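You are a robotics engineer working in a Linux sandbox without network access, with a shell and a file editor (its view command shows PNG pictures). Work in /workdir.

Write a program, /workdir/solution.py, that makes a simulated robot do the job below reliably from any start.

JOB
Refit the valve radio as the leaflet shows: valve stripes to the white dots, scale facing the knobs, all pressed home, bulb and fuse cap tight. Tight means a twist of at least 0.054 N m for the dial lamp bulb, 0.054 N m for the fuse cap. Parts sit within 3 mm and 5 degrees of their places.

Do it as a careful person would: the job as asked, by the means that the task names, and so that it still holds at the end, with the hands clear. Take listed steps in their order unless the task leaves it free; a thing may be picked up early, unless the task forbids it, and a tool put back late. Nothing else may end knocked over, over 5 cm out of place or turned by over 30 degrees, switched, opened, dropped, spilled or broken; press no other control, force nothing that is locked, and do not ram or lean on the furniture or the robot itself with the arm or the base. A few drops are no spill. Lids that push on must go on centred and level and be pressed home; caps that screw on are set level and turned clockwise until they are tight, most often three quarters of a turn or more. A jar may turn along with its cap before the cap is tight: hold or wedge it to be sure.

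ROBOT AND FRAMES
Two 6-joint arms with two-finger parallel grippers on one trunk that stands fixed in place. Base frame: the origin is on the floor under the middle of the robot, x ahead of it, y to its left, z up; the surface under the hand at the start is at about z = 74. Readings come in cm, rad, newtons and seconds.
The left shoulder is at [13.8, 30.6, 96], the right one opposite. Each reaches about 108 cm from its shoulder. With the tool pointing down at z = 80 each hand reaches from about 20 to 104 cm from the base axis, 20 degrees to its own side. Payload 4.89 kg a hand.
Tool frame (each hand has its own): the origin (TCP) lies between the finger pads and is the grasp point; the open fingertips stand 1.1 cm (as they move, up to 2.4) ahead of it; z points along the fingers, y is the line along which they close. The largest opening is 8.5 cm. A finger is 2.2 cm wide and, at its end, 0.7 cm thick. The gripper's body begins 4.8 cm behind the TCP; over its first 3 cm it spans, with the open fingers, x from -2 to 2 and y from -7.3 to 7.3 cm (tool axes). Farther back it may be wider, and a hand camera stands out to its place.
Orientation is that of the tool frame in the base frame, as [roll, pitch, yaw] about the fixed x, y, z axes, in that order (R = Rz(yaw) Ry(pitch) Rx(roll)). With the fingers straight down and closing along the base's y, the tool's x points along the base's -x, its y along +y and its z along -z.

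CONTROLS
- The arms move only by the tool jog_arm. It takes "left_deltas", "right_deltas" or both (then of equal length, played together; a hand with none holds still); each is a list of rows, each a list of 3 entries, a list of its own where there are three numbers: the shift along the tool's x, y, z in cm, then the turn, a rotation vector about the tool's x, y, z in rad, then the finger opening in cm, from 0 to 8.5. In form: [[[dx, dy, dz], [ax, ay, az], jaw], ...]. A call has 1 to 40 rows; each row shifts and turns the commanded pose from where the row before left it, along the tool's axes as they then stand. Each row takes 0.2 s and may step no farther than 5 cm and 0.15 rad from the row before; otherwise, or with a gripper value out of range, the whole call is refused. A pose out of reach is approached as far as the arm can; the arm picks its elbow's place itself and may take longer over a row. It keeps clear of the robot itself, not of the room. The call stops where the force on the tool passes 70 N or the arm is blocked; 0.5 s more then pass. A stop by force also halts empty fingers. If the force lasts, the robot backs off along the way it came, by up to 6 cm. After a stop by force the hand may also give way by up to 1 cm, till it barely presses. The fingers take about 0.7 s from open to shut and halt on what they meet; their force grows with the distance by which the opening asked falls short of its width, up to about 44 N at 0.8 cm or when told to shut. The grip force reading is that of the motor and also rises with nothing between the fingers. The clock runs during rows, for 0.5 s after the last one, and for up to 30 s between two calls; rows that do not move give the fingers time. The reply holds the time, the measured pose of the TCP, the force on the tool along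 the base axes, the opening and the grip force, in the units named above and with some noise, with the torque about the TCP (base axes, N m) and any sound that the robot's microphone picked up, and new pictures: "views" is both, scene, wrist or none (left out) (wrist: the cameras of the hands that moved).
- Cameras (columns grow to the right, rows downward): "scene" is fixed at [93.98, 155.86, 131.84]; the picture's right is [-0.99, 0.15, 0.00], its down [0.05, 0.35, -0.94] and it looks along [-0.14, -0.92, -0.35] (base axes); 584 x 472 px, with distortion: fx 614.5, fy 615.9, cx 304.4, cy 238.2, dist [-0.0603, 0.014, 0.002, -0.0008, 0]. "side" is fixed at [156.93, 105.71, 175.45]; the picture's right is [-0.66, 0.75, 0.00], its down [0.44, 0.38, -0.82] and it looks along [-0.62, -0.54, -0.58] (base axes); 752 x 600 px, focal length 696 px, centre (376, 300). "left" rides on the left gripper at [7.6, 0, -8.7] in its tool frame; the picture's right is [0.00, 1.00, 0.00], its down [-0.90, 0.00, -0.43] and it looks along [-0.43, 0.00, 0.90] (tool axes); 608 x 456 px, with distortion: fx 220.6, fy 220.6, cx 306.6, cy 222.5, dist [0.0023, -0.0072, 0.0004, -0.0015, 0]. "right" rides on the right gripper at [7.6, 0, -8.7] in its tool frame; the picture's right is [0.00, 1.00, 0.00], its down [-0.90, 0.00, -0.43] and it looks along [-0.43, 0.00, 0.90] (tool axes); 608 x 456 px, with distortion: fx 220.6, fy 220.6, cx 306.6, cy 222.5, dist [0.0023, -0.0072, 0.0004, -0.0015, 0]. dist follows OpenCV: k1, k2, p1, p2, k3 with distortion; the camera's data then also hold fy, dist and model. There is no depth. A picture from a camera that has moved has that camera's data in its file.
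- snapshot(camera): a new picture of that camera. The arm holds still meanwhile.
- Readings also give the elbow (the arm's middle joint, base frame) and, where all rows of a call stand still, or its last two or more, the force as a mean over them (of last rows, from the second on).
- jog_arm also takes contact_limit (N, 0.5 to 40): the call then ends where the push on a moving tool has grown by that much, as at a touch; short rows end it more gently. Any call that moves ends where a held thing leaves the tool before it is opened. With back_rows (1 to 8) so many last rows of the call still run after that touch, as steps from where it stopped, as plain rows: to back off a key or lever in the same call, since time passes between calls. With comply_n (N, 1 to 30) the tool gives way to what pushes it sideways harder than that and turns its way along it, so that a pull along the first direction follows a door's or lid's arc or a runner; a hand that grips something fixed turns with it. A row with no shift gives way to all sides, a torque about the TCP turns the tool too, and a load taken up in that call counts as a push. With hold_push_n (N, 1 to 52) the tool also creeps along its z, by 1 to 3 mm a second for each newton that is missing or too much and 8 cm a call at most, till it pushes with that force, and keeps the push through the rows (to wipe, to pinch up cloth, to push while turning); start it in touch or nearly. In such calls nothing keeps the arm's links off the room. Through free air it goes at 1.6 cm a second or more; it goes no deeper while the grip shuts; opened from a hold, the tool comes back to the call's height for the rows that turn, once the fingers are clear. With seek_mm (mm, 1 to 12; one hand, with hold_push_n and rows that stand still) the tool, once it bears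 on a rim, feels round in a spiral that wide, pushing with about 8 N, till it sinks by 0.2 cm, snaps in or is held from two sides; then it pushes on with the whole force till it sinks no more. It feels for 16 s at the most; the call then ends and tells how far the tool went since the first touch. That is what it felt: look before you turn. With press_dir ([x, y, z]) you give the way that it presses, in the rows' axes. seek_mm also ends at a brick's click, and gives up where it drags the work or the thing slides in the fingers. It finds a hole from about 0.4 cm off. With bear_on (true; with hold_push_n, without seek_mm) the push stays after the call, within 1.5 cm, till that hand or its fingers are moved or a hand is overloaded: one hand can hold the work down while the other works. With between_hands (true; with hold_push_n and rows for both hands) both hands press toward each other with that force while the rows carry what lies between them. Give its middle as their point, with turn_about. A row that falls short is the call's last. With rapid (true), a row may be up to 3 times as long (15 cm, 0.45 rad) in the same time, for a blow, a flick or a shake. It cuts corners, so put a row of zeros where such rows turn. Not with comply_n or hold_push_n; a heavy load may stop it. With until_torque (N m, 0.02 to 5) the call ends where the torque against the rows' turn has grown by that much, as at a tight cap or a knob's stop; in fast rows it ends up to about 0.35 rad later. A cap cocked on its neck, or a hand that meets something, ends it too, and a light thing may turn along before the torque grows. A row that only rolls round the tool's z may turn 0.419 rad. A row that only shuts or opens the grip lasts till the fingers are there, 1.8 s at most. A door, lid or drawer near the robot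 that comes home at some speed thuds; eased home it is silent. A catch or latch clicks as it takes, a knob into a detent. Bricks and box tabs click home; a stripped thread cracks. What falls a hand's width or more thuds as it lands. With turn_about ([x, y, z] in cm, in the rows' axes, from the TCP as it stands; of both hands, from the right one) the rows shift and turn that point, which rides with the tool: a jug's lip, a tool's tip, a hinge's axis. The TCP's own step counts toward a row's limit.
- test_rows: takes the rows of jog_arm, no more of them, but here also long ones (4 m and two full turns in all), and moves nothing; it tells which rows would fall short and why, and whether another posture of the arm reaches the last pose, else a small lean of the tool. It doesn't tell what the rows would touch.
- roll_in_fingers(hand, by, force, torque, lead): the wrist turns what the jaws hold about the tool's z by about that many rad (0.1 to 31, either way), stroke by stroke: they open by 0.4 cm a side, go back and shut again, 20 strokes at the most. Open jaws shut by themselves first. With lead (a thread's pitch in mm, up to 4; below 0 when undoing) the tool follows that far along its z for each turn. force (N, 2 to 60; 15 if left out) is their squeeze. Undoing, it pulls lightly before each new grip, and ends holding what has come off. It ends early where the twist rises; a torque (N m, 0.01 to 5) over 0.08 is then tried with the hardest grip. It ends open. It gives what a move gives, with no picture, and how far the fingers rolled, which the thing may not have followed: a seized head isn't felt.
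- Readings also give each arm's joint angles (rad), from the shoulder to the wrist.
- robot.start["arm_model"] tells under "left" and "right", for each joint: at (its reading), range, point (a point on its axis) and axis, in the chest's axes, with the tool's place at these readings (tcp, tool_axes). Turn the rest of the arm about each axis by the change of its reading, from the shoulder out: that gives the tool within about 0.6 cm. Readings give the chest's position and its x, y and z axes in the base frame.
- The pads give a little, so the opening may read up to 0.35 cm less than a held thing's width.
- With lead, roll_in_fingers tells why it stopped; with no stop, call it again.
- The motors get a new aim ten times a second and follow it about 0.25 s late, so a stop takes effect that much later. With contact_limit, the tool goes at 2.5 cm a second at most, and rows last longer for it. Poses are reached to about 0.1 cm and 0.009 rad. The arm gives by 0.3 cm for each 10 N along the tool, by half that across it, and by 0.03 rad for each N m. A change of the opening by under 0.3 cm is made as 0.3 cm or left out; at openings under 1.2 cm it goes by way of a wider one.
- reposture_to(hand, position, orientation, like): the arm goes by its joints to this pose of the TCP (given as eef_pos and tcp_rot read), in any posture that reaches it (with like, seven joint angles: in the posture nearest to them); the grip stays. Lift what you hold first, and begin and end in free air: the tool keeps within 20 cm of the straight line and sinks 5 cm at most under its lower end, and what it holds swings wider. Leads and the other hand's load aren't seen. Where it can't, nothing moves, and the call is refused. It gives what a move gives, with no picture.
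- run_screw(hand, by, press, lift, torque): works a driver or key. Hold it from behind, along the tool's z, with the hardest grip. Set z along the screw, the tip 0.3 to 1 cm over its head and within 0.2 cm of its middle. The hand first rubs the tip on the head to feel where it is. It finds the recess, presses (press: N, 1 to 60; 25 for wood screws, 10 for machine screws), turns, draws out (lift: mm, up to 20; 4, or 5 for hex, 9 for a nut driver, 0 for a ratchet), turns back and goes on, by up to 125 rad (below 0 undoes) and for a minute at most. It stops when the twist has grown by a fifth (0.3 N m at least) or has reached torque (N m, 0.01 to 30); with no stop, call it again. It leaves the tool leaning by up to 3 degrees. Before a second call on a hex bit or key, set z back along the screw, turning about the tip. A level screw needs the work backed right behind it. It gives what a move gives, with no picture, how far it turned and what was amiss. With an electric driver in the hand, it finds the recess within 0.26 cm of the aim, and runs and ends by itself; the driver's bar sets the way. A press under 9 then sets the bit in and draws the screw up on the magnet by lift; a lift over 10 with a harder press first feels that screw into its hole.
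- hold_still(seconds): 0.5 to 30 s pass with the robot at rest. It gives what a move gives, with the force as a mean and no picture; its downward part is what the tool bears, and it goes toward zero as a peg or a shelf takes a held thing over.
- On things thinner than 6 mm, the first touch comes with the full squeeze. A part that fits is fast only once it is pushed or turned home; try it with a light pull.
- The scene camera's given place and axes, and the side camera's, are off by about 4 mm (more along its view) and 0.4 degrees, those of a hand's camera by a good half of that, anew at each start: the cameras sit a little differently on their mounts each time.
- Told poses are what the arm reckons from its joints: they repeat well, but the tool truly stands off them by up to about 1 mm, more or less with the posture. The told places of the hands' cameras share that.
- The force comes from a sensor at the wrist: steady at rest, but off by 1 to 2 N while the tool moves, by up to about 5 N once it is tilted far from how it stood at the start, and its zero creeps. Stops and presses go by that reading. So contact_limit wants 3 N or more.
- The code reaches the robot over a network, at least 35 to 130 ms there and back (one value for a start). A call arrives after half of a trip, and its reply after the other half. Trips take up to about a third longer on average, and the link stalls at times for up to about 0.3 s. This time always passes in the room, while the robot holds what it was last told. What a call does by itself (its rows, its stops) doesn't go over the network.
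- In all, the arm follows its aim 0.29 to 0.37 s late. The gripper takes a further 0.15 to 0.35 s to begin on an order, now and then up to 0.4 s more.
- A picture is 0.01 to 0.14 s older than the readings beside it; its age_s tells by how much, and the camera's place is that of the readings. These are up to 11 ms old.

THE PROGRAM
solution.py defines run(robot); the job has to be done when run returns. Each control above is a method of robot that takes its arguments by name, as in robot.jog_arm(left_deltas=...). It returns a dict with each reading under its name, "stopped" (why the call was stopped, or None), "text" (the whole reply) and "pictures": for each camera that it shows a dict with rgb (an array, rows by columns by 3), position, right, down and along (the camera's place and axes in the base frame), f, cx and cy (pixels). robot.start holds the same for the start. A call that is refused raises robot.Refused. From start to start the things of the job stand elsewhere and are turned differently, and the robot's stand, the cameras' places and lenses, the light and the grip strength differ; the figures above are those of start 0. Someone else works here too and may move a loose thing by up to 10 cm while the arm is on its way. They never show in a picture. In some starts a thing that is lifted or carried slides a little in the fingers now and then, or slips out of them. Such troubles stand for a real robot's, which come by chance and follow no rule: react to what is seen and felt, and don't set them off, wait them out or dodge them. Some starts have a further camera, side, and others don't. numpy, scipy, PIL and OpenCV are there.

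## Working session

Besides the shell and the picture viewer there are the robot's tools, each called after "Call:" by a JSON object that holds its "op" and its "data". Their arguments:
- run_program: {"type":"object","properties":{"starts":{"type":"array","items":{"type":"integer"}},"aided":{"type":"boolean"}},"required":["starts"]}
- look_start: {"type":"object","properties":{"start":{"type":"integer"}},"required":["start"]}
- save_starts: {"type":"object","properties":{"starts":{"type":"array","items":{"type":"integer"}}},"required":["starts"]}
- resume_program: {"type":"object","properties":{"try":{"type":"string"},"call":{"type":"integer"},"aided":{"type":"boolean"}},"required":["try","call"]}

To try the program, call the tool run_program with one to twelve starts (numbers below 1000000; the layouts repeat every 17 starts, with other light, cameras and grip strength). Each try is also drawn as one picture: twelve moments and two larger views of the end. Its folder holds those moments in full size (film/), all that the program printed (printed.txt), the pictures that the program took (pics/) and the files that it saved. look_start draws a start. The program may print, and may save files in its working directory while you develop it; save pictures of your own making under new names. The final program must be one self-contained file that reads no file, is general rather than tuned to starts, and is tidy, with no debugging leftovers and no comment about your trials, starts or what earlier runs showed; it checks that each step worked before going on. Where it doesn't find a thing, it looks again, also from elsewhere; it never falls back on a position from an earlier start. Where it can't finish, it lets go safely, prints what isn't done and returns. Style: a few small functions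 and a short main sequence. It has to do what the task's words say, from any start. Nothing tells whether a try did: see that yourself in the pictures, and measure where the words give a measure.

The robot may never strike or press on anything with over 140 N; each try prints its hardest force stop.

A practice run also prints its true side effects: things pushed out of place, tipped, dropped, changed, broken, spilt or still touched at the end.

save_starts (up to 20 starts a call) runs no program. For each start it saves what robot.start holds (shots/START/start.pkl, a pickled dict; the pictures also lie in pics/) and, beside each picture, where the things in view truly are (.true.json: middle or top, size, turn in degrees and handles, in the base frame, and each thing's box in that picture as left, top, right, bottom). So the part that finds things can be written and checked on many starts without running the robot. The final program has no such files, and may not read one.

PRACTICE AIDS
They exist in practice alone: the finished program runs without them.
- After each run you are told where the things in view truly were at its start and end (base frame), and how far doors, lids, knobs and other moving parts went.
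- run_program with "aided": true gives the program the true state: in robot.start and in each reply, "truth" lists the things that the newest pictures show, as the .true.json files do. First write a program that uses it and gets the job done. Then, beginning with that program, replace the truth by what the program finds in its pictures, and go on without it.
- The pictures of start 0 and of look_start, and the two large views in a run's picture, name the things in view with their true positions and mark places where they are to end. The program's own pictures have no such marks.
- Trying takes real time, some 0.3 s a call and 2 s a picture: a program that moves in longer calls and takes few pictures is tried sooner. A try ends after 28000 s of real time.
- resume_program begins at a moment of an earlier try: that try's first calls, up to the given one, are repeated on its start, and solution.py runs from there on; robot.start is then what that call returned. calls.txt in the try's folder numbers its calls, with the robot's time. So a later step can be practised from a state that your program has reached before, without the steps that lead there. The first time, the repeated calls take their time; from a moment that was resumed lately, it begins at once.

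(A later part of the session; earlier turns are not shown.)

Call:
{"op": "run_program", "data": {"starts": [0,1,2,3,4,5,6,7,8], "aided": true}}

```text
start 0: the program ran to its end; ended at 85 s after 75 calls; force stops 0; side effects: none; picture: runs/004_start0/film.png
truly, at the start (base frame, cm): radio chassis middle [76.9, 24.9, 78.8], turned -135.0 degrees; mains fuse middle [48.6, 8.9, 76.4], turned -129.0 degrees; tuning scale middle [48.6, 1.0, 81.2], turned 141.0 degrees; rectifier valve middle [106.0, 39.9, 75.5], turned -136.0 degrees; output valve middle [71.3, 51.6, 75.5], turned 35.0 degrees; detector valve middle [61.1, 39.4, 75.4], turned 161.0 degrees; amplifier valve middle [109.9, 31.8, 75.4], turned 77.0 degrees; mixer valve middle [83.6, 45.5, 75.4], turned -130.0 degrees; square coil can middle [104.2, 56.1, 75.5], turned 137.0 degrees; square coil can middle [73.5, 57.3, 75.5], turned 85.0 degrees; smoothing capacitor middle [95.5, 65.3, 75.5], turned 46.0 degrees; voltage plug middle [83.8, 65.4, 75.0], turned -153.0 degrees; telescopic aerial middle [106.3, 47.6, 80.1], turned -45.0 degrees; round screening can middle [64.7, 2.6, 79.5], turned -129.0 degrees; round screening can middle [60.8, -2.2, 79.5], turned -129.0 degrees; control knob middle [59.9, 6.2, 77.1], turned -129.0 degrees
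truly, at the end (base frame, cm): radio chassis middle [76.9, 24.9, 78.8], turned -135.0 degrees; tuning scale middle [48.6, 1.0, 81.2], turned 141.0 degrees; rectifier valve middle [106.0, 39.9, 75.5], turned -136.0 degrees; output valve middle [71.3, 51.6, 75.5], turned 35.0 degrees; detector valve middle [61.1, 39.4, 75.4], turned 161.0 degrees; amplifier valve middle [109.9, 31.8, 75.4], turned 77.0 degrees; mixer valve middle [83.6, 45.5, 75.4], turned -130.0 degrees; square coil can middle [104.2, 56.1, 75.5], turned 137.0 degrees; square coil can middle [73.5, 57.3, 75.5], turned 85.0 degrees; smoothing capacitor middle [95.5, 65.3, 75.5], turned 46.0 degrees; voltage plug middle [83.8, 65.4, 75.0], turned -153.0 degrees; telescopic aerial middle [106.3, 47.6, 80.1], turned -45.0 degrees; round screening can middle [64.7, 2.6, 79.5], turned -129.0 degrees; round screening can middle [60.8, -2.2, 79.5], turned -129.0 degrees; control knob middle [59.9, 6.2, 77.1], turned -129.0 degrees; control knob middle [56.5, 1.9, 77.1], turned -129.0 degrees
 right t 3.0 p [ 30.03 -39.96 111.9 ] err [ 0.03  0.04 -0.1 ] [-0.003 -0.002  0.   ] F [-0.7  0.6 -0.2] T [-0.09 -0.09 -0.01] op 8.53 0.1 None real 1.6
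 left t 4.1 p [ 43.48  51.54 109.96] err [-0.05 -0.04 -0.04] [-0.    -0.002 -0.   ] F [-0.3  0.2  0.1] T [-0.04 -0.07 -0.02] op 8.53 0.0 None real 0.7

start 1: the program ran to its end; ended at 80 s after 75 calls; force stops 0; side effects: none; picture: runs/004_start1/film.png
truly, at the start (base frame, cm): radio chassis middle [73.4, 28.5, 78.8], turned -135.0 degrees; mains fuse middle [47.1, 11.7, 76.4], turned -151.0 degrees; tuning scale middle [44.2, 4.4, 81.2], turned 119.0 degrees; rectifier valve middle [108.3, 49.3, 75.5], turned 77.0 degrees; output valve middle [74.0, 51.8, 75.5], turned -99.0 degrees; detector valve middle [74.3, 62.4, 77.6], turned 167.0 degrees; amplifier valve middle [101.1, 38.0, 75.4], turned -45.0 degrees; mixer valve middle [104.4, 45.6, 77.6], turned -106.0 degrees; square coil can middle [102.1, 58.7, 75.5], turned 131.0 degrees; square coil can middle [57.2, 33.0, 75.5], turned -163.0 degrees; smoothing capacitor middle [70.7, 58.4, 75.5], turned -106.0 degrees; voltage plug middle [67.5, 48.6, 75.0], turned 126.0 degrees; telescopic aerial middle [102.7, 51.1, 80.1], turned -45.0 degrees; round screening can middle [59.7, -0.1, 79.5], turned -151.0 degrees; round screening can middle [54.3, -3.1, 79.5], turned -151.0 degrees; control knob middle [56.6, 5.0, 77.1], turned -151.0 degrees
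truly, at the end (base frame, cm): radio chassis middle [73.4, 28.5, 78.8], turned -135.0 degrees; tuning scale middle [44.2, 4.4, 81.2], turned 119.0 degrees; rectifier valve middle [108.3, 49.3, 75.5], turned 77.0 degrees; output valve middle [74.0, 51.8, 75.5], turned -99.0 degrees; detector valve middle [74.3, 62.4, 77.6], turned 167.0 degrees; amplifier valve middle [101.1, 38.0, 75.4], turned -45.0 degrees; mixer valve middle [104.4, 45.6, 77.6], turned -106.0 degrees; square coil can middle [102.1, 58.7, 75.5], turned 131.0 degrees; square coil can middle [57.2, 33.0, 75.5], turned -163.0 degrees; smoothing capacitor middle [70.7, 58.4, 75.5], turned -106.0 degrees; voltage plug middle [67.5, 48.6, 75.0], turned 126.0 degrees; telescopic aerial middle [102.7, 51.1, 80.1], turned -45.0 degrees; round screening can middle [59.7, -0.1, 79.5], turned -151.0 degrees; round screening can middle [54.3, -3.1, 79.5], turned -151.0 degrees; control knob middle [56.6, 5.0, 77.1], turned -151.0 degrees; control knob middle [51.8, 2.3, 77.1], turned -151.0 degrees
 right t 2.9 p [ 30.02 -39.97 111.93] err [ 0.02  0.03 -0.07] [-0.003 -0.004 -0.001] F [-0.3 -0.3  0.7] T [ 0.03 -0.05 -0.01] op 8.51 0.1 None real 1.9
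 left t 4.2 p [ 43.03  48.78 110.01] err [ 0.01 -0.02  0.01] [-0.    -0.002 -0.   ] F [-0.3  0.  -0.9] T [ 0.   -0.04 -0.01] op 8.51 0.1 None real 1.2

start 2: the program ran to its end; ended at 79 s after 75 calls; force stops 0; side effects: none; picture: runs/004_start2/film.png
truly, at the start (base frame, cm): radio chassis middle [73.4, 28.5, 78.8], turned -135.0 degrees; mains fuse middle [40.5, 15.7, 76.4], turned -140.0 degrees; tuning scale middle [38.9, 7.9, 81.2], turned 130.0 degrees; rectifier valve middle [98.3, 46.7, 79.6], turned -45.0 degrees; output valve middle [68.8, 56.1, 75.5], turned -23.0 degrees; detector valve middle [72.5, 50.3, 75.4], turned 98.0 degrees; amplifier valve middle [88.8, 71.7, 75.4], turned -156.0 degrees; mixer valve middle [95.2, 36.7, 75.4], turned 144.0 degrees; square coil can middle [92.1, 61.7, 78.5], turned -45.0 degrees; square coil can middle [77.9, 67.6, 75.5], turned 109.0 degrees; smoothing capacitor middle [108.1, 46.1, 75.5], turned -3.0 degrees; voltage plug middle [69.7, 44.3, 75.0], turned -61.0 degrees; telescopic aerial middle [102.7, 51.1, 80.1], turned -45.0 degrees; round screening can middle [55.0, 6.3, 79.5], turned -140.0 degrees; round screening can middle [50.2, 2.3, 79.5], turned -140.0 degrees; control knob middle [51.0, 10.8, 77.1], turned -140.0 degrees
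truly, at the end (base frame, cm): radio chassis middle [73.4, 28.5, 78.8], turned -135.0 degrees; tuning scale middle [38.9, 7.9, 81.2], turned 130.0 degrees; rectifier valve middle [98.3, 46.7, 79.6], turned -45.0 degrees; output valve middle [68.8, 56.1, 75.5], turned -23.0 degrees; detector valve middle [72.5, 50.3, 75.4], turned 98.0 degrees; amplifier valve middle [88.8, 71.7, 75.4], turned -156.0 degrees; mixer valve middle [95.2, 36.7, 75.4], turned 144.0 degrees; square coil can middle [92.1, 61.7, 78.5], turned -45.0 degrees; square coil can middle [77.9, 67.6, 75.5], turned 109.0 degrees; smoothing capacitor middle [108.1, 46.1, 75.5], turned -3.0 degrees; voltage plug middle [69.7, 44.3, 75.0], turned -61.0 degrees; telescopic aerial middle [102.7, 51.1, 80.1], turned -45.0 degrees; round screening can middle [55.0, 6.3, 79.5], turned -140.0 degrees; round screening can middle [50.2, 2.3, 79.5], turned -140.0 degrees; control knob middle [51.0, 10.8, 77.1], turned -140.0 degrees; control knob middle [46.8, 7.3, 77.1], turned -140.0 degrees
 right t 2.9 p [ 29.94 -39.92 111.92] err [-0.06  0.08 -0.08] [-0.006 -0.003  0.001] F [-0.1  0.   0.4] T [-0.01 -0.04  0.01] op 8.51 0.1 None real 1.8
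 left t 3.8 p [ 42.31  43.13 110.05] err [-0.03  0.    0.05] [0. 0. 0.] F [-0.4  0.   0.2] T [ 0.01 -0.05 -0.01] op 8.51 0.0 None real 0.4

start 3: the program ran to its end; ended at 85 s after 75 calls; force stops 0; side effects: none; picture: runs/004_start3/film.png
truly, at the start (base frame, cm): radio chassis middle [76.9, 32.0, 78.8], turned -135.0 degrees; mains fuse middle [48.7, 20.8, 76.4], turned -139.0 degrees; tuning scale middle [47.3, 13.0, 81.2], turned 131.0 degrees; rectifier valve middle [100.8, 38.8, 75.5], turned 158.0 degrees; output valve middle [76.8, 54.6, 75.5], turned 45.0 degrees; detector valve middle [82.8, 73.2, 75.4], turned 100.0 degrees; amplifier valve middle [65.4, 54.9, 75.4], turned 56.0 degrees; mixer valve middle [69.1, 46.2, 75.4], turned 26.0 degrees; square coil can middle [96.1, 66.3, 78.5], turned -46.0 degrees; square coil can middle [107.2, 47.2, 75.5], turned 46.0 degrees; smoothing capacitor middle [70.0, 57.6, 75.5], turned 14.0 degrees; voltage plug middle [78.3, 67.4, 75.0], turned 25.0 degrees; telescopic aerial middle [106.5, 55.5, 80.1], turned -46.0 degrees; round screening can middle [63.4, 11.7, 79.5], turned -139.0 degrees; round screening can middle [58.7, 7.6, 79.5], turned -139.0 degrees; control knob middle [59.3, 16.1, 77.1], turned -139.0 degrees
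truly, at the end (base frame, cm): radio chassis middle [76.9, 32.0, 78.8], turned -135.0 degrees; mains fuse middle [48.7, 20.8, 76.4], turned -139.0 degrees; tuning scale middle [47.3, 13.0, 81.2], turned 131.0 degrees; rectifier valve middle [100.8, 38.8, 75.5], turned 158.0 degrees; output valve middle [76.8, 54.6, 75.5], turned 45.0 degrees; detector valve middle [82.8, 73.2, 75.4], turned 100.0 degrees; amplifier valve middle [65.4, 54.9, 75.4], turned 56.0 degrees; mixer valve middle [69.1, 46.2, 75.4], turned 26.0 degrees; square coil can middle [96.1, 66.3, 78.5], turned -46.0 degrees; square coil can middle [107.2, 47.2, 75.5], turned 46.0 degrees; smoothing capacitor middle [70.0, 57.6, 75.5], turned 14.0 degrees; voltage plug middle [78.3, 67.4, 75.0], turned 25.0 degrees; telescopic aerial middle [106.5, 55.5, 80.1], turned -46.0 degrees; round screening can middle [63.4, 11.7, 79.5], turned -139.0 degrees; round screening can middle [58.7, 7.6, 79.5], turned -139.0 degrees; control knob middle [59.3, 16.1, 77.1], turned -139.0 degrees
 right t 3.1 p [ 29.94 -39.88 111.97] err [-0.06  0.12 -0.03] [-0.002  0.    -0.   ] F [ 0.5  0.7 -0.3] T [-0.08  0.08  0.01] op 8.52 0.0 None real 1.7
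 left t 3.9 p [ 44.53  50.87 109.99] err [ 0.02  0.02 -0.01] [ 0.    -0.002  0.   ] F [-0.3 -0.3 -0.6] T [ 0.05 -0.06  0.  ] op 8.52 0.0 None real 0.5

start 4: the program ran to its end; ended at 78 s after 75 calls; force stops 0; side effects: none; picture: runs/004_start4/film.png
truly, at the start (base frame, cm): radio chassis middle [73.7, 29.3, 78.8], turned 38.0 degrees; mains fuse middle [42.6, 14.9, 76.4], turned -131.0 degrees; tuning scale middle [42.4, 6.9, 81.2], turned 139.0 degrees; rectifier valve middle [104.3, 42.8, 75.5], turned -165.0 degrees; output valve middle [90.3, 70.5, 75.5], turned 136.0 degrees; detector valve middle [88.5, 47.5, 78.7], turned -45.0 degrees; amplifier valve middle [69.1, 56.8, 75.4], turned 104.0 degrees; mixer valve middle [107.3, 48.1, 75.4], turned 117.0 degrees; square coil can middle [97.4, 37.8, 75.5], turned -129.0 degrees; square coil can middle [62.4, 47.4, 75.5], turned 12.0 degrees; smoothing capacitor middle [72.9, 46.1, 75.6], turned 103.0 degrees; voltage plug middle [74.3, 63.8, 75.4], turned 21.0 degrees; telescopic aerial middle [102.7, 51.1, 80.1], turned -45.0 degrees; round screening can middle [58.5, 8.1, 79.5], turned -131.0 degrees; round screening can middle [54.5, 3.4, 79.5], turned -131.0 degrees; control knob middle [53.8, 11.9, 77.1], turned -131.0 degrees
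truly, at the end (base frame, cm): radio chassis middle [73.7, 29.3, 78.8], turned 38.0 degrees; mains fuse middle [42.6, 14.9, 76.4], turned -131.0 degrees; tuning scale middle [42.4, 6.9, 81.2], turned 139.0 degrees; rectifier valve middle [104.3, 42.8, 75.5], turned -165.0 degrees; output valve middle [90.3, 70.5, 75.5], turned 136.0 degrees; detector valve middle [88.5, 47.5, 78.7], turned -45.0 degrees; amplifier valve middle [69.1, 56.8, 75.4], turned 104.0 degrees; mixer valve middle [107.3, 48.1, 75.4], turned 117.0 degrees; square coil can middle [97.4, 37.8, 75.5], turned -129.0 degrees; square coil can middle [62.4, 47.4, 75.5], turned 12.0 degrees; smoothing capacitor middle [72.9, 46.1, 75.6], turned 103.0 degrees; voltage plug middle [74.3, 63.8, 75.4], turned 21.0 degrees; telescopic aerial middle [102.7, 51.1, 80.1], turned -45.0 degrees; round screening can middle [58.5, 8.1, 79.5], turned -131.0 degrees; round screening can middle [54.5, 3.4, 79.5], turned -131.0 degrees; control knob middle [53.8, 11.9, 77.1], turned -131.0 degrees
 right t 2.9 p [ 30.07 -40.   111.98] err [ 0.07  0.   -0.02] [-0.003 -0.004 -0.002] F [-0.3  0.3  0.2] T [-0.05 -0.04  0.  ] op 8.5 0.0 None real 2.4
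 left t 4.0 p [ 46.76  45.57 110.02] err [-0.01  0.02  0.02] [-0.    -0.002 -0.   ] F [-0.3 -0.2 -0.3] T [ 0.02 -0.05  0.  ] op 8.5 0.1 None real 0.9

start 5: the program ran to its end; ended at 90 s after 75 calls; force stops 0; side effects: none; picture: runs/004_start5/film.png
truly, at the start (base frame, cm): radio chassis middle [72.0, -36.8, 78.8], turned 180.0 degrees; mains fuse middle [42.0, -22.3, 76.4], turned 179.0 degrees; tuning scale middle [35.7, -27.2, 81.2], turned 89.0 degrees; rectifier valve middle [103.1, -12.6, 75.5], turned 175.0 degrees; output valve middle [90.9, -18.7, 75.5], turned 78.0 degrees; detector valve middle [82.0, -18.9, 75.4], turned -38.0 degrees; amplifier valve middle [80.9, -50.8, 75.4], turned 48.0 degrees; mixer valve middle [90.3, -12.6, 75.4], turned 118.0 degrees; square coil can middle [103.3, -48.8, 75.5], turned -24.0 degrees; square coil can middle [83.6, -13.6, 75.5], turned 56.0 degrees; smoothing capacitor middle [70.8, -14.5, 75.5], turned -66.0 degrees; voltage plug middle [111.0, -47.5, 75.0], turned 72.0 degrees; telescopic aerial middle [107.9, -42.6, 80.1], turned -91.0 degrees; round screening can middle [46.9, -38.8, 79.5], turned 179.0 degrees; round screening can middle [40.7, -38.7, 79.5], turned 179.0 degrees; control knob middle [46.8, -32.8, 77.1], turned 179.0 degrees
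truly, at the end (base frame, cm): radio chassis middle [72.0, -36.8, 78.8], turned 180.0 degrees; mains fuse middle [42.0, -22.3, 76.4], turned 179.0 degrees; tuning scale middle [35.7, -27.2, 81.2], turned 89.0 degrees; rectifier valve middle [103.1, -12.6, 75.5], turned 175.0 degrees; output valve middle [90.9, -18.7, 75.5], turned 78.0 degrees; detector valve middle [82.0, -18.9, 75.4], turned -38.0 degrees; amplifier valve middle [80.9, -50.8, 75.4], turned 48.0 degrees; mixer valve middle [90.3, -12.6, 75.4], turned 118.0 degrees; square coil can middle [103.3, -48.8, 75.5], turned -24.0 degrees; square coil can middle [83.6, -13.6, 75.5], turned 56.0 degrees; smoothing capacitor middle [70.8, -14.5, 75.5], turned -66.0 degrees; voltage plug middle [111.0, -47.5, 75.0], turned 72.0 degrees; telescopic aerial middle [107.9, -42.6, 80.1], turned -91.0 degrees; round screening can middle [46.9, -38.8, 79.5], turned 179.0 degrees; round screening can middle [40.7, -38.7, 79.5], turned 179.0 degrees; control knob middle [46.8, -32.8, 77.1], turned 179.0 degrees
 left t 2.7 p [ 29.92  39.88 111.93] err [-0.08 -0.12 -0.07] [ 0.006 -0.005  0.001] F [-0.9 -0.3  0.5] T [ 0.05 -0.14 -0.01] op 8.52 0.0 None real 1.4
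 right t 3.8 p [ 45.09 -56.95 109.97] err [ 0.02  0.06 -0.03] [ 0.002 -0.001  0.   ] F [ 0.1  0.2 -0.3] T [-0.05  0.01  0.01] op 8.52 0.1 None real 0.6

start 6: the program ran to its end; ended at 79 s after 75 calls; force stops 0; side effects: none; picture: runs/004_start6/film.png
truly, at the start (base frame, cm): radio chassis middle [73.4, 28.5, 78.8], turned -135.0 degrees; mains fuse middle [45.0, 14.6, 76.4], turned -136.0 degrees; tuning scale middle [44.1, 6.7, 81.2], turned 134.0 degrees; rectifier valve middle [107.9, 53.1, 75.5], turned 129.0 degrees; output valve middle [97.4, 56.4, 79.3], turned -45.0 degrees; detector valve middle [104.8, 43.0, 75.4], turned 121.0 degrees; amplifier valve middle [102.5, 36.5, 75.4], turned -6.0 degrees; mixer valve middle [89.6, 71.1, 75.4], turned -150.0 degrees; square coil can middle [75.9, 51.9, 75.5], turned 116.0 degrees; square coil can middle [77.0, 65.0, 75.5], turned 44.0 degrees; smoothing capacitor middle [64.0, 48.7, 75.5], turned -87.0 degrees; voltage plug middle [86.9, 42.4, 75.0], turned -62.0 degrees; telescopic aerial middle [102.7, 51.1, 80.1], turned -45.0 degrees; round screening can middle [60.3, 6.4, 79.5], turned -136.0 degrees; round screening can middle [55.8, 2.1, 79.5], turned -136.0 degrees; control knob middle [56.0, 10.6, 77.1], turned -136.0 degrees
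truly, at the end (base frame, cm): radio chassis middle [73.4, 28.5, 78.8], turned -135.0 degrees; mains fuse middle [45.0, 14.6, 76.4], turned -136.0 degrees; tuning scale middle [44.1, 6.7, 81.2], turned 134.0 degrees; rectifier valve middle [107.9, 53.1, 75.5], turned 129.0 degrees; output valve middle [97.4, 56.4, 79.3], turned -45.0 degrees; detector valve middle [104.8, 43.0, 75.4], turned 121.0 degrees; amplifier valve middle [102.5, 36.5, 75.4], turned -6.0 degrees; mixer valve middle [89.6, 71.1, 75.4], turned -150.0 degrees; square coil can middle [75.9, 51.9, 75.5], turned 116.0 degrees; square coil can middle [77.0, 65.0, 75.5], turned 44.0 degrees; smoothing capacitor middle [64.0, 48.7, 75.5], turned -87.0 degrees; voltage plug middle [86.9, 42.4, 75.0], turned -62.0 degrees; telescopic aerial middle [102.7, 51.1, 80.1], turned -45.0 degrees; round screening can middle [60.3, 6.4, 79.5], turned -136.0 degrees; round screening can middle [55.8, 2.1, 79.5], turned -136.0 degrees; control knob middle [56.0, 10.6, 77.1], turned -136.0 degrees
 right t 3.0 p [ 29.98 -39.98 111.97] err [-0.02  0.02 -0.03] [-0.001 -0.002 -0.   ] F [0.8 0.3 0.8] T [-0.04  0.11 -0.01] op 8.53 0.1 None real 1.6
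 left t 3.9 p [ 54.24  49.55 109.99] err [ 0.02 -0.01 -0.01] [0. 0. 0.] F [ 0.2  0.5 -0.5] T [-0.04  0.02  0.  ] op 8.53 0.1 None real 0.4

start 7: the program ran to its end; ended at 88 s after 75 calls; force stops 0; side effects: none; picture: runs/004_start7/film.png
truly, at the start (base frame, cm): radio chassis middle [64.9, 35.4, 78.8], turned 135.0 degrees; mains fuse middle [47.0, 20.4, 76.4], turned -141.0 degrees; tuning scale middle [45.3, 12.6, 81.2], turned 129.0 degrees; rectifier valve middle [103.8, 49.3, 75.5], turned -128.0 degrees; output valve middle [83.3, 47.7, 75.5], turned 108.0 degrees; detector valve middle [82.1, 40.9, 75.4], turned -14.0 degrees; amplifier valve middle [107.6, 60.5, 75.4], turned -168.0 degrees; mixer valve middle [69.1, 56.3, 75.4], turned 173.0 degrees; square coil can middle [97.5, 42.1, 75.5], turned 95.0 degrees; square coil can middle [109.0, 54.1, 75.5], turned 87.0 degrees; smoothing capacitor middle [75.3, 57.6, 75.5], turned 38.0 degrees; voltage plug middle [98.7, 69.0, 75.0], turned -135.0 degrees; telescopic aerial middle [102.7, 58.2, 80.1], turned -45.0 degrees; round screening can middle [61.4, 10.9, 79.5], turned -141.0 degrees; round screening can middle [56.5, 6.9, 79.5], turned -141.0 degrees; control knob middle [57.5, 15.4, 77.1], turned -141.0 degrees
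truly, at the end (base frame, cm): radio chassis middle [64.9, 35.4, 78.8], turned 135.0 degrees; mains fuse middle [47.0, 20.4, 76.4], turned -141.0 degrees; tuning scale middle [45.3, 12.6, 81.2], turned 129.0 degrees; rectifier valve middle [103.8, 49.3, 75.5], turned -128.0 degrees; output valve middle [83.3, 47.7, 75.5], turned 108.0 degrees; detector valve middle [82.1, 40.9, 75.4], turned -14.0 degrees; amplifier valve middle [107.6, 60.5, 75.4], turned -168.0 degrees; mixer valve middle [69.1, 56.3, 75.4], turned 173.0 degrees; square coil can middle [97.5, 42.1, 75.5], turned 95.0 degrees; square coil can middle [109.0, 54.1, 75.5], turned 87.0 degrees; smoothing capacitor middle [75.3, 57.6, 75.5], turned 38.0 degrees; voltage plug middle [98.7, 69.0, 75.0], turned -135.0 degrees; telescopic aerial middle [102.7, 58.2, 80.1], turned -45.0 degrees; round screening can middle [61.4, 10.9, 79.5], turned -141.0 degrees; round screening can middle [56.5, 6.9, 79.5], turned -141.0 degrees; control knob middle [57.5, 15.4, 77.1], turned -141.0 degrees
 right t 3.1 p [ 30.   -39.95 111.98] err [ 0.    0.05 -0.02] [-0.002 -0.002 -0.   ] F [-0.1  0.4 -0.1] T [-0.07 -0.01  0.01] op 8.51 0.0 None real 1.7
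 left t 4.1 p [ 41.33  51.68 109.95] err [ 0.02  0.02 -0.05] [-0.    -0.002  0.   ] F [ 0.  -0.7  0.2] T [ 0.1   0.01 -0.02] op 8.51 0.1 None real 0.6

start 8: the program ran to its end; ended at 84 s after 75 calls; force stops 0; side effects: none; picture: runs/004_start8/film.png
truly, at the start (base frame, cm): radio chassis middle [73.4, 28.5, 78.8], turned -135.0 degrees; mains fuse middle [45.3, 11.6, 76.4], turned -149.0 degrees; tuning scale middle [42.6, 4.1, 81.2], turned 121.0 degrees; rectifier valve middle [74.5, 64.1, 75.5], turned -138.0 degrees; output valve middle [67.7, 47.7, 75.5], turned 72.0 degrees; detector valve middle [88.5, 47.6, 78.7], turned -45.0 degrees; amplifier valve middle [108.1, 44.9, 75.4], turned 64.0 degrees; mixer valve middle [102.3, 58.0, 75.4], turned 49.0 degrees; square coil can middle [73.0, 53.7, 75.5], turned -170.0 degrees; square coil can middle [97.4, 32.3, 75.5], turned 55.0 degrees; smoothing capacitor middle [101.4, 36.6, 75.5], turned -18.0 degrees; voltage plug middle [66.1, 53.0, 75.0], turned 109.0 degrees; telescopic aerial middle [102.7, 51.2, 80.1], turned -45.0 degrees; round screening can middle [58.3, 0.3, 79.5], turned -149.0 degrees; round screening can middle [53.0, -3.0, 79.5], turned -149.0 degrees; control knob middle [55.0, 5.3, 77.1], turned -149.0 degrees
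truly, at the end (base frame, cm): radio chassis middle [73.4, 28.5, 78.8], turned -135.0 degrees; mains fuse middle [45.3, 11.6, 76.4], turned -149.0 degrees; tuning scale middle [42.6, 4.1, 81.2], turned 121.0 degrees; rectifier valve middle [74.5, 64.1, 75.5], turned -138.0 degrees; output valve middle [67.7, 47.7, 75.5], turned 72.0 degrees; detector valve middle [88.5, 47.6, 78.7], turned -45.0 degrees; amplifier valve middle [108.1, 44.9, 75.4], turned 64.0 degrees; mixer valve middle [102.3, 58.0, 75.4], turned 49.0 degrees; square coil can middle [73.0, 53.7, 75.5], turned -170.0 degrees; square coil can middle [97.4, 32.3, 75.5], turned 55.0 degrees; smoothing capacitor middle [101.4, 36.6, 75.5], turned -18.0 degrees; voltage plug middle [66.1, 53.0, 75.0], turned 109.0 degrees; telescopic aerial middle [102.7, 51.2, 80.1], turned -45.0 degrees; round screening can middle [58.3, 0.3, 79.5], turned -149.0 degrees; round screening can middle [53.0, -3.0, 79.5], turned -149.0 degrees; control knob middle [55.0, 5.3, 77.1], turned -149.0 degrees
 right t 3.3 p [ 30.01 -40.03 111.88] err [ 0.01 -0.03 -0.12] [-0.005 -0.004 -0.002] F [0.2 0.5 0.4] T [-0.11  0.05  0.  ] op 8.52 0.1 None real 1.6
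 left t 4.6 p [ 47.57  59.11 110.  ] err [-0.03 -0.02  0.  ] [0. 0. 0.] F [ 0.1 -0.3 -0.6] T [0.06 0.02 0.01] op 8.52 0.0 None real 0.8
```

Call:
{"op": "run_program", "data": {"starts": [9,10,11,12,13,14,15,16], "aided": true}}

```text
start 9: the program ran to its end; ended at 83 s after 75 calls; force stops 0; side effects: none; picture: runs/005_start9/film.png
truly, at the start (base frame, cm): radio chassis middle [69.9, -32.9, 78.8], turned 94.0 degrees; mains fuse middle [40.8, -24.5, 76.4], turned -176.0 degrees; tuning scale middle [35.0, -30.0, 81.2], turned 94.0 degrees; rectifier valve middle [102.5, -41.5, 79.6], turned -90.0 degrees; output valve middle [110.6, -48.4, 75.5], turned -25.0 degrees; detector valve middle [85.5, -41.4, 75.4], turned -122.0 degrees; amplifier valve middle [102.8, -34.3, 78.7], turned 57.0 degrees; mixer valve middle [102.0, -53.7, 75.4], turned 101.0 degrees; square coil can middle [91.5, -12.3, 75.5], turned -35.0 degrees; square coil can middle [87.7, -49.6, 75.5], turned -106.0 degrees; smoothing capacitor middle [91.1, -42.8, 75.5], turned -117.0 degrees; voltage plug middle [89.5, -23.9, 75.0], turned 22.0 degrees; telescopic aerial middle [108.8, -41.5, 80.1], turned -90.0 degrees; round screening can middle [47.2, -40.6, 79.5], turned -176.0 degrees; round screening can middle [41.0, -41.1, 79.5], turned -176.0 degrees; control knob middle [46.5, -34.6, 77.1], turned -176.0 degrees
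truly, at the end (base frame, cm): radio chassis middle [69.9, -32.9, 78.8], turned 94.0 degrees; mains fuse middle [40.8, -24.5, 76.4], turned -176.0 degrees; tuning scale middle [35.0, -30.0, 81.2], turned 94.0 degrees; rectifier valve middle [102.5, -41.5, 79.6], turned -90.0 degrees; output valve middle [110.6, -48.4, 75.5], turned -25.0 degrees; detector valve middle [85.5, -41.4, 75.4], turned -122.0 degrees; amplifier valve middle [102.8, -34.3, 78.7], turned 57.0 degrees; mixer valve middle [102.0, -53.7, 75.4], turned 101.0 degrees; square coil can middle [91.5, -12.3, 75.5], turned -35.0 degrees; square coil can middle [87.7, -49.6, 75.5], turned -106.0 degrees; smoothing capacitor middle [91.1, -42.8, 75.5], turned -117.0 degrees; voltage plug middle [89.5, -23.9, 75.0], turned 22.0 degrees; telescopic aerial middle [108.8, -41.5, 80.1], turned -90.0 degrees; round screening can middle [47.2, -40.6, 79.5], turned -176.0 degrees; round screening can middle [41.0, -41.1, 79.5], turned -176.0 degrees; control knob middle [46.5, -34.6, 77.1], turned -176.0 degrees
 left t 3.2 p [ 29.97  39.9  112.  ] err [-0.03 -0.1   0.  ] [ 0.002 -0.002  0.002] F [-0.2  0.  -0.5] T [ 0.04 -0.03  0.01] op 8.52 0.0 None real 2.2
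 right t 4.4 p [ 54.83 -56.89 110.  ] err [0.03 0.01 0.  ] [ 0.    -0.002  0.   ] F [-0.7  0.1 -0.7] T [-0.01 -0.1   0.01] op 8.52 0.0 None real 0.6

start 10: the program ran to its end; ended at 86 s after 75 calls; force stops 0; side effects: none; picture: runs/005_start10/film.png
truly, at the start (base frame, cm): radio chassis middle [76.9, 24.9, 78.8], turned -135.0 degrees; tuning scale middle [51.5, -4.9, 81.2], turned 128.0 degrees; rectifier valve middle [95.2, 22.6, 75.5], turned -134.0 degrees; output valve middle [101.0, 52.9, 79.3], turned -45.0 degrees; detector valve middle [103.7, 56.2, 75.4], turned -127.0 degrees; amplifier valve middle [101.6, 35.5, 75.4], turned 118.0 degrees; mixer valve middle [75.4, 45.4, 75.4], turned 70.0 degrees; square coil can middle [72.0, 54.6, 75.5], turned 133.0 degrees; square coil can middle [83.8, 65.5, 75.5], turned -122.0 degrees; smoothing capacitor middle [110.9, 41.0, 75.5], turned -35.0 degrees; voltage plug middle [57.4, 39.2, 75.0], turned -70.0 degrees; telescopic aerial middle [106.3, 47.6, 80.1], turned -45.0 degrees; round screening can middle [67.6, -7.1, 79.5], turned -142.0 degrees; round screening can middle [62.6, -10.9, 79.5], turned -142.0 degrees; control knob middle [63.7, -2.4, 77.1], turned -142.0 degrees; control knob middle [59.4, -5.8, 77.1], turned -142.0 degrees
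truly, at the end (base frame, cm): radio chassis middle [76.9, 24.9, 78.8], turned -135.0 degrees; tuning scale middle [51.5, -4.9, 81.2], turned 128.0 degrees; rectifier valve middle [95.2, 22.6, 75.5], turned -134.0 degrees; output valve middle [101.0, 52.9, 79.3], turned -45.0 degrees; detector valve middle [103.7, 56.2, 75.4], turned -127.0 degrees; amplifier valve middle [101.6, 35.5, 75.4], turned 118.0 degrees; mixer valve middle [75.4, 45.4, 75.4], turned 70.0 degrees; square coil can middle [72.0, 54.6, 75.5], turned 133.0 degrees; square coil can middle [83.8, 65.5, 75.5], turned -122.0 degrees; smoothing capacitor middle [110.9, 41.0, 75.5], turned -35.0 degrees; voltage plug middle [57.4, 39.2, 75.0], turned -70.0 degrees; telescopic aerial middle [106.3, 47.6, 80.1], turned -45.0 degrees; round screening can middle [67.6, -7.1, 79.5], turned -142.0 degrees; round screening can middle [62.6, -10.9, 79.5], turned -142.0 degrees; control knob middle [63.7, -2.4, 77.1], turned -142.0 degrees; control knob middle [59.4, -5.8, 77.1], turned -142.0 degrees
 right t 3.1 p [ 29.99 -39.88 111.95] err [-0.01  0.12 -0.05] [-0.003 -0.002 -0.   ] F [-0.2  0.7  0.3] T [-0.09 -0.04  0.01] op 8.51 0.0 None real 1.8
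 left t 4.4 p [ 55.75  57.58 110.02] err [ 0.   -0.01  0.02] [0. 0. 0.] F [ 0.1  0.1 -0.3] T [-0.03  0.01  0.  ] op 8.51 0.1 None real 0.9

start 11: the program ran to its end; ended at 80 s after 75 calls; force stops 0; side effects: none; picture: runs/005_start11/film.png
truly, at the start (base frame, cm): radio chassis middle [70.5, 24.3, 78.8], turned -58.0 degrees; mains fuse middle [46.8, 11.5, 76.4], turned -132.0 degrees; tuning scale middle [46.4, 3.6, 81.2], turned 138.0 degrees; rectifier valve middle [111.0, 42.5, 75.5], turned -166.0 degrees; output valve middle [87.5, 37.0, 75.5], turned 22.0 degrees; detector valve middle [93.6, 33.7, 75.4], turned -98.0 degrees; amplifier valve middle [92.5, 68.4, 75.4], turned 43.0 degrees; mixer valve middle [103.8, 35.4, 75.4], turned 109.0 degrees; square coil can middle [104.8, 56.0, 75.5], turned 132.0 degrees; square coil can middle [97.1, 27.6, 75.5], turned 176.0 degrees; smoothing capacitor middle [83.6, 40.5, 75.5], turned 157.0 degrees; voltage plug middle [72.6, 50.3, 75.0], turned 117.0 degrees; telescopic aerial middle [106.3, 47.6, 80.1], turned -45.0 degrees; round screening can middle [62.6, 4.4, 79.5], turned -132.0 degrees; round screening can middle [58.5, -0.2, 79.5], turned -132.0 degrees; control knob middle [58.0, 8.3, 77.1], turned -132.0 degrees
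truly, at the end (base frame, cm): radio chassis middle [70.5, 24.3, 78.8], turned -58.0 degrees; mains fuse middle [46.8, 11.5, 76.4], turned -132.0 degrees; tuning scale middle [46.4, 3.6, 81.2], turned 138.0 degrees; rectifier valve middle [111.0, 42.5, 75.5], turned -166.0 degrees; output valve middle [87.5, 37.0, 75.5], turned 22.0 degrees; detector valve middle [93.6, 33.7, 75.4], turned -98.0 degrees; amplifier valve middle [92.5, 68.4, 75.4], turned 43.0 degrees; mixer valve middle [103.8, 35.4, 75.4], turned 109.0 degrees; square coil can middle [104.8, 56.0, 75.5], turned 132.0 degrees; square coil can middle [97.1, 27.6, 75.5], turned 176.0 degrees; smoothing capacitor middle [83.6, 40.5, 75.5], turned 157.0 degrees; voltage plug middle [72.6, 50.3, 75.0], turned 117.0 degrees; telescopic aerial middle [106.3, 47.6, 80.1], turned -45.0 degrees; round screening can middle [62.6, 4.4, 79.5], turned -132.0 degrees; round screening can middle [58.5, -0.2, 79.5], turned -132.0 degrees; control knob middle [58.0, 8.3, 77.1], turned -132.0 degrees
 right t 2.9 p [ 29.99 -40.01 111.9 ] err [-0.01 -0.01 -0.1 ] [-0.004 -0.005 -0.001] F [0.  0.2 0.7] T [-0.04  0.02  0.01] op 8.52 0.1 None real 1.7
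 left t 3.8 p [ 51.13  54.1  109.96] err [-0.02  0.03 -0.04] [0. 0. 0.] F [ 0.5  0.2 -0.7] T [-0.04  0.08  0.01] op 8.52 0.1 None real 0.5

start 12: the program ran to its end; ended at 87 s after 75 calls; force stops 0; side effects: none; picture: runs/005_start12/film.png
truly, at the start (base frame, cm): radio chassis middle [73.4, 28.5, 78.8], turned -135.0 degrees; mains fuse middle [41.6, 16.6, 76.4], turned -132.0 degrees; tuning scale middle [41.2, 8.7, 81.2], turned 138.0 degrees; rectifier valve middle [102.2, 40.1, 75.5], turned -172.0 degrees; output valve middle [107.4, 53.1, 75.5], turned -45.0 degrees; detector valve middle [82.9, 52.8, 78.7], turned 164.0 degrees; amplifier valve middle [97.2, 34.7, 75.4], turned 26.0 degrees; mixer valve middle [72.3, 57.0, 75.4], turned -141.0 degrees; square coil can middle [73.3, 49.0, 75.5], turned 46.0 degrees; square coil can middle [76.7, 66.0, 75.5], turned -137.0 degrees; smoothing capacitor middle [87.7, 57.3, 78.6], turned -45.0 degrees; voltage plug middle [92.3, 61.6, 76.8], turned -72.0 degrees; telescopic aerial middle [102.7, 51.1, 80.1], turned -45.0 degrees; round screening can middle [57.4, 9.6, 79.5], turned -132.0 degrees; round screening can middle [53.2, 4.9, 79.5], turned -132.0 degrees; control knob middle [52.7, 13.4, 77.1], turned -132.0 degrees
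truly, at the end (base frame, cm): radio chassis middle [73.4, 28.5, 78.8], turned -135.0 degrees; tuning scale middle [41.2, 8.7, 81.2], turned 138.0 degrees; rectifier valve middle [102.2, 40.1, 75.5], turned -172.0 degrees; output valve middle [107.4, 53.1, 75.5], turned -45.0 degrees; detector valve middle [82.9, 52.8, 78.7], turned 164.0 degrees; amplifier valve middle [97.2, 34.7, 75.4], turned 26.0 degrees; mixer valve middle [72.3, 57.0, 75.4], turned -141.0 degrees; square coil can middle [73.3, 49.0, 75.5], turned 46.0 degrees; square coil can middle [76.7, 66.0, 75.5], turned -137.0 degrees; smoothing capacitor middle [87.7, 57.3, 78.6], turned -45.0 degrees; voltage plug middle [92.3, 61.6, 76.8], turned -72.0 degrees; telescopic aerial middle [102.7, 51.1, 80.1], turned -45.0 degrees; round screening can middle [57.4, 9.6, 79.5], turned -132.0 degrees; round screening can middle [53.2, 4.9, 79.5], turned -132.0 degrees; control knob middle [52.7, 13.4, 77.1], turned -132.0 degrees; control knob middle [49.1, 9.3, 77.1], turned -132.0 degrees
 right t 2.9 p [ 30.07 -40.   111.92] err [ 0.07  0.   -0.08] [-0.004 -0.003  0.   ] F [0.5 0.7 0.2] T [-0.09  0.08  0.  ] op 8.51 0.1 None real 1.8
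 left t 4.0 p [ 53.57  50.18 109.99] err [-0.02 -0.01 -0.01] [ 0.    -0.002  0.   ] F [-0.3  0.3 -1.2] T [-0.05 -0.04 -0.02] op 8.51 0.0 None real 0.8

start 13: the program ran to its end; ended at 89 s after 75 calls; force stops 0; side effects: none; picture: runs/005_start13/film.png
truly, at the start (base frame, cm): radio chassis middle [73.4, 28.5, 78.8], turned -135.0 degrees; mains fuse middle [47.5, 6.8, 76.4], turned -127.0 degrees; tuning scale middle [47.7, -1.2, 81.2], turned 143.0 degrees; rectifier valve middle [98.3, 46.7, 79.6], turned -45.0 degrees; output valve middle [78.0, 66.8, 75.5], turned 35.0 degrees; detector valve middle [106.5, 47.3, 75.4], turned -57.0 degrees; amplifier valve middle [101.8, 39.2, 75.4], turned -70.0 degrees; mixer valve middle [111.8, 48.8, 75.4], turned -44.0 degrees; square coil can middle [101.9, 59.6, 75.5], turned -40.0 degrees; square coil can middle [72.1, 57.0, 75.5], turned -45.0 degrees; smoothing capacitor middle [67.0, 46.3, 75.5], turned 30.0 degrees; voltage plug middle [70.0, 52.8, 75.0], turned 160.0 degrees; telescopic aerial middle [102.7, 51.1, 80.1], turned -45.0 degrees; round screening can middle [63.7, 0.9, 79.5], turned -127.0 degrees; round screening can middle [60.0, -4.1, 79.5], turned -127.0 degrees; control knob middle [58.8, 4.4, 77.1], turned -127.0 degrees
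truly, at the end (base frame, cm): radio chassis middle [73.4, 28.5, 78.8], turned -135.0 degrees; tuning scale middle [47.7, -1.2, 81.2], turned 143.0 degrees; rectifier valve middle [98.3, 46.7, 79.6], turned -45.0 degrees; output valve middle [78.0, 66.8, 75.5], turned 35.0 degrees; detector valve middle [106.5, 47.3, 75.4], turned -57.0 degrees; amplifier valve middle [101.8, 39.2, 75.4], turned -70.0 degrees; mixer valve middle [111.8, 48.8, 75.4], turned -44.0 degrees; square coil can middle [101.9, 59.6, 75.5], turned -40.0 degrees; square coil can middle [72.1, 57.0, 75.5], turned -45.0 degrees; smoothing capacitor middle [67.0, 46.3, 75.5], turned 30.0 degrees; voltage plug middle [70.0, 52.8, 75.0], turned 160.0 degrees; telescopic aerial middle [102.7, 51.1, 80.1], turned -45.0 degrees; round screening can middle [63.7, 0.9, 79.5], turned -127.0 degrees; round screening can middle [60.0, -4.1, 79.5], turned -127.0 degrees; control knob middle [58.8, 4.4, 77.1], turned -127.0 degrees; control knob middle [55.5, 0.0, 77.1], turned -127.0 degrees
 right t 3.3 p [ 29.9  -39.97 111.98] err [-0.1   0.03 -0.02] [-0.002 -0.002 -0.   ] F [-0.2  0.  -0.6] T [ 0.01 -0.02 -0.01] op 8.51 0.2 None real 2.1
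 left t 4.2 p [ 39.66  52.01 110.  ] err [ 0.02 -0.02  0.  ] [ 0.    -0.002  0.   ] F [0.  0.1 0.5] T [-0.02 -0.02 -0.02] op 8.51 0.0 None real 0.7

start 14: the program ran to its end; ended at 78 s after 75 calls; force stops 0; side effects: none; picture: runs/005_start14/film.png
truly, at the start (base frame, cm): radio chassis middle [73.4, 28.5, 78.8], turned -135.0 degrees; mains fuse middle [40.4, 15.7, 76.4], turned -135.0 degrees; tuning scale middle [39.6, 7.7, 81.2], turned 135.0 degrees; rectifier valve middle [100.6, 39.8, 75.5], turned 33.0 degrees; output valve middle [102.0, 58.0, 75.5], turned 136.0 degrees; detector valve middle [74.2, 54.3, 75.4], turned -174.0 degrees; amplifier valve middle [81.5, 48.5, 75.4], turned 54.0 degrees; mixer valve middle [106.5, 45.7, 75.4], turned 111.0 degrees; square coil can middle [66.1, 52.4, 75.5], turned -64.0 degrees; square coil can middle [72.0, 47.1, 75.5], turned -134.0 degrees; smoothing capacitor middle [63.6, 46.6, 75.5], turned 84.0 degrees; voltage plug middle [96.0, 31.5, 75.0], turned 179.0 degrees; telescopic aerial middle [102.7, 51.1, 80.1], turned -45.0 degrees; round screening can middle [55.7, 7.8, 79.5], turned -135.0 degrees; round screening can middle [51.4, 3.3, 79.5], turned -135.0 degrees; control knob middle [51.3, 11.8, 77.1], turned -135.0 degrees
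truly, at the end (base frame, cm): radio chassis middle [73.4, 28.5, 78.8], turned -135.0 degrees; mains fuse middle [40.4, 15.7, 76.4], turned -135.0 degrees; tuning scale middle [39.6, 7.7, 81.2], turned 135.0 degrees; rectifier valve middle [100.6, 39.8, 75.5], turned 33.0 degrees; output valve middle [102.0, 58.0, 75.5], turned 136.0 degrees; detector valve middle [74.2, 54.3, 75.4], turned -174.0 degrees; amplifier valve middle [81.5, 48.5, 75.4], turned 54.0 degrees; mixer valve middle [106.5, 45.7, 75.4], turned 111.0 degrees; square coil can middle [66.1, 52.4, 75.5], turned -64.0 degrees; square coil can middle [72.0, 47.1, 75.5], turned -134.0 degrees; smoothing capacitor middle [63.6, 46.6, 75.5], turned 84.0 degrees; voltage plug middle [96.0, 31.5, 75.0], turned 179.0 degrees; telescopic aerial middle [102.7, 51.1, 80.1], turned -45.0 degrees; round screening can middle [55.7, 7.8, 79.5], turned -135.0 degrees; round screening can middle [51.4, 3.3, 79.5], turned -135.0 degrees; control knob middle [51.3, 11.8, 77.1], turned -135.0 degrees
 right t 3.1 p [ 29.89 -39.95 111.92] err [-0.11  0.05 -0.08] [-0.002 -0.007 -0.   ] F [ 0.  -0.2  0.1] T [ 0.03  0.   -0.01] op 8.51 0.1 None real 2.0
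 left t 4.1 p [ 51.68  55.2  110.02] err [-0.01 -0.01  0.02] [ 0.    -0.002  0.   ] F [ 0.2  0.2 -0.4] T [-0.03  0.04 -0.02] op 8.51 0.1 None real 0.7

start 15: the program ran to its end; ended at 95 s after 75 calls; force stops 0; side effects: none; picture: runs/005_start15/film.png
truly, at the start (base frame, cm): radio chassis middle [76.9, 24.9, 78.8], turned -135.0 degrees; mains fuse middle [50.1, 12.9, 76.4], turned -138.0 degrees; tuning scale middle [48.9, 5.0, 81.2], turned 132.0 degrees; rectifier valve middle [105.0, 26.5, 75.5], turned 155.0 degrees; output valve middle [70.8, 41.4, 75.5], turned -174.0 degrees; detector valve middle [73.9, 47.5, 75.4], turned -143.0 degrees; amplifier valve middle [95.1, 38.8, 78.7], turned -46.0 degrees; mixer valve middle [94.3, 48.6, 78.7], turned -46.0 degrees; square coil can middle [96.0, 62.9, 75.5], turned 126.0 degrees; square coil can middle [72.4, 56.8, 75.5], turned -7.0 degrees; smoothing capacitor middle [111.3, 40.5, 75.5], turned 41.0 degrees; voltage plug middle [63.9, 33.3, 75.0], turned 173.0 degrees; telescopic aerial middle [104.1, 47.6, 80.1], turned -46.0 degrees; round screening can middle [65.0, 4.1, 79.5], turned -138.0 degrees; round screening can middle [60.4, 0.0, 79.5], turned -138.0 degrees; control knob middle [60.9, 8.4, 77.1], turned -138.0 degrees
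truly, at the end (base frame, cm): radio chassis middle [76.9, 24.9, 78.8], turned -135.0 degrees; tuning scale middle [48.9, 5.0, 81.2], turned 132.0 degrees; rectifier valve middle [105.0, 26.5, 75.5], turned 155.0 degrees; output valve middle [70.8, 41.4, 75.5], turned -174.0 degrees; detector valve middle [73.9, 47.5, 75.4], turned -143.0 degrees; amplifier valve middle [95.1, 38.8, 78.7], turned -46.0 degrees; mixer valve middle [94.3, 48.6, 78.7], turned -46.0 degrees; square coil can middle [96.0, 62.9, 75.5], turned 126.0 degrees; square coil can middle [72.4, 56.8, 75.5], turned -7.0 degrees; smoothing capacitor middle [111.3, 40.5, 75.5], turned 41.0 degrees; voltage plug middle [63.9, 33.3, 75.0], turned 173.0 degrees; telescopic aerial middle [104.1, 47.6, 80.1], turned -46.0 degrees; round screening can middle [65.0, 4.1, 79.5], turned -138.0 degrees; round screening can middle [60.4, 0.0, 79.5], turned -138.0 degrees; control knob middle [60.9, 8.4, 77.1], turned -138.0 degrees; control knob middle [56.8, 4.8, 77.1], turned -138.0 degrees
 right t 3.0 p [ 30.1  -39.91 111.91] err [ 0.1   0.09 -0.09] [-0.003 -0.003 -0.002] F [ 0.7  0.1 -0.2] T [0.   0.12 0.  ] op 8.52 0.0 None real 1.8
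 left t 4.0 p [ 56.57  55.25 110.02] err [ 0.01 -0.01  0.02] [ 0.    -0.002  0.   ] F [ 1.1 -0.7  0.2] T [ 0.1   0.15 -0.01] op 8.52 0.0 None real 0.8

start 16: the program ran to its end; ended at 84 s after 75 calls; force stops 0; side effects: none; picture: runs/005_start16/film.png
truly, at the start (base frame, cm): radio chassis middle [73.4, 28.5, 78.8], turned -135.0 degrees; mains fuse middle [41.9, 13.3, 76.4], turned -130.0 degrees; tuning scale middle [41.6, 5.3, 81.2], turned 140.0 degrees; rectifier valve middle [98.8, 37.7, 75.5], turned 129.0 degrees; output valve middle [69.5, 59.0, 75.5], turned 73.0 degrees; detector valve middle [76.8, 52.7, 75.4], turned 51.0 degrees; amplifier valve middle [112.0, 48.8, 75.4], turned 124.0 degrees; mixer valve middle [65.3, 54.6, 75.4], turned 170.0 degrees; square coil can middle [75.1, 67.3, 75.5], turned 28.0 degrees; square coil can middle [81.9, 72.8, 75.5], turned 145.0 degrees; smoothing capacitor middle [107.0, 42.4, 75.5], turned 66.0 degrees; voltage plug middle [57.9, 45.0, 75.0], turned 99.0 degrees; telescopic aerial middle [102.3, 52.4, 80.1], turned -47.0 degrees; round screening can middle [57.8, 6.5, 79.5], turned -130.0 degrees; round screening can middle [53.7, 1.8, 79.5], turned -130.0 degrees; control knob middle [53.1, 10.3, 77.1], turned -130.0 degrees
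truly, at the end (base frame, cm): radio chassis middle [73.4, 28.5, 78.8], turned -135.0 degrees; tuning scale middle [41.6, 5.3, 81.2], turned 140.0 degrees; rectifier valve middle [98.8, 37.7, 75.5], turned 129.0 degrees; output valve middle [69.5, 59.0, 75.5], turned 73.0 degrees; detector valve middle [76.8, 52.7, 75.4], turned 51.0 degrees; amplifier valve middle [112.0, 48.8, 75.4], turned 124.0 degrees; mixer valve middle [65.3, 54.6, 75.4], turned 170.0 degrees; square coil can middle [75.1, 67.3, 75.5], turned 28.0 degrees; square coil can middle [81.9, 72.8, 75.5], turned 145.0 degrees; smoothing capacitor middle [107.0, 42.4, 75.5], turned 66.0 degrees; voltage plug middle [57.9, 45.0, 75.0], turned 99.0 degrees; telescopic aerial middle [102.3, 52.4, 80.1], turned -47.0 degrees; round screening can middle [57.8, 6.5, 79.5], turned -130.0 degrees; round screening can middle [53.7, 1.8, 79.5], turned -130.0 degrees; control knob middle [53.1, 10.3, 77.1], turned -130.0 degrees; control knob middle [49.5, 6.1, 77.1], turned -130.0 degrees
 right t 3.0 p [ 29.99 -39.93 111.98] err [-0.01  0.07 -0.02] [-0.002 -0.004 -0.002] F [-0.3  0.  -0.1] T [ 0.   -0.02  0.  ] op 8.52 0.0 None real 2.1
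 left t 4.1 p [ 41.05  49.99 109.94] err [-0.01 -0.04 -0.06] [-0.    -0.002 -0.   ] F [ 0.  -0.3 -0.4] T [ 0.03 -0.04 -0.01] op 8.52 0.1 None real 0.7
```

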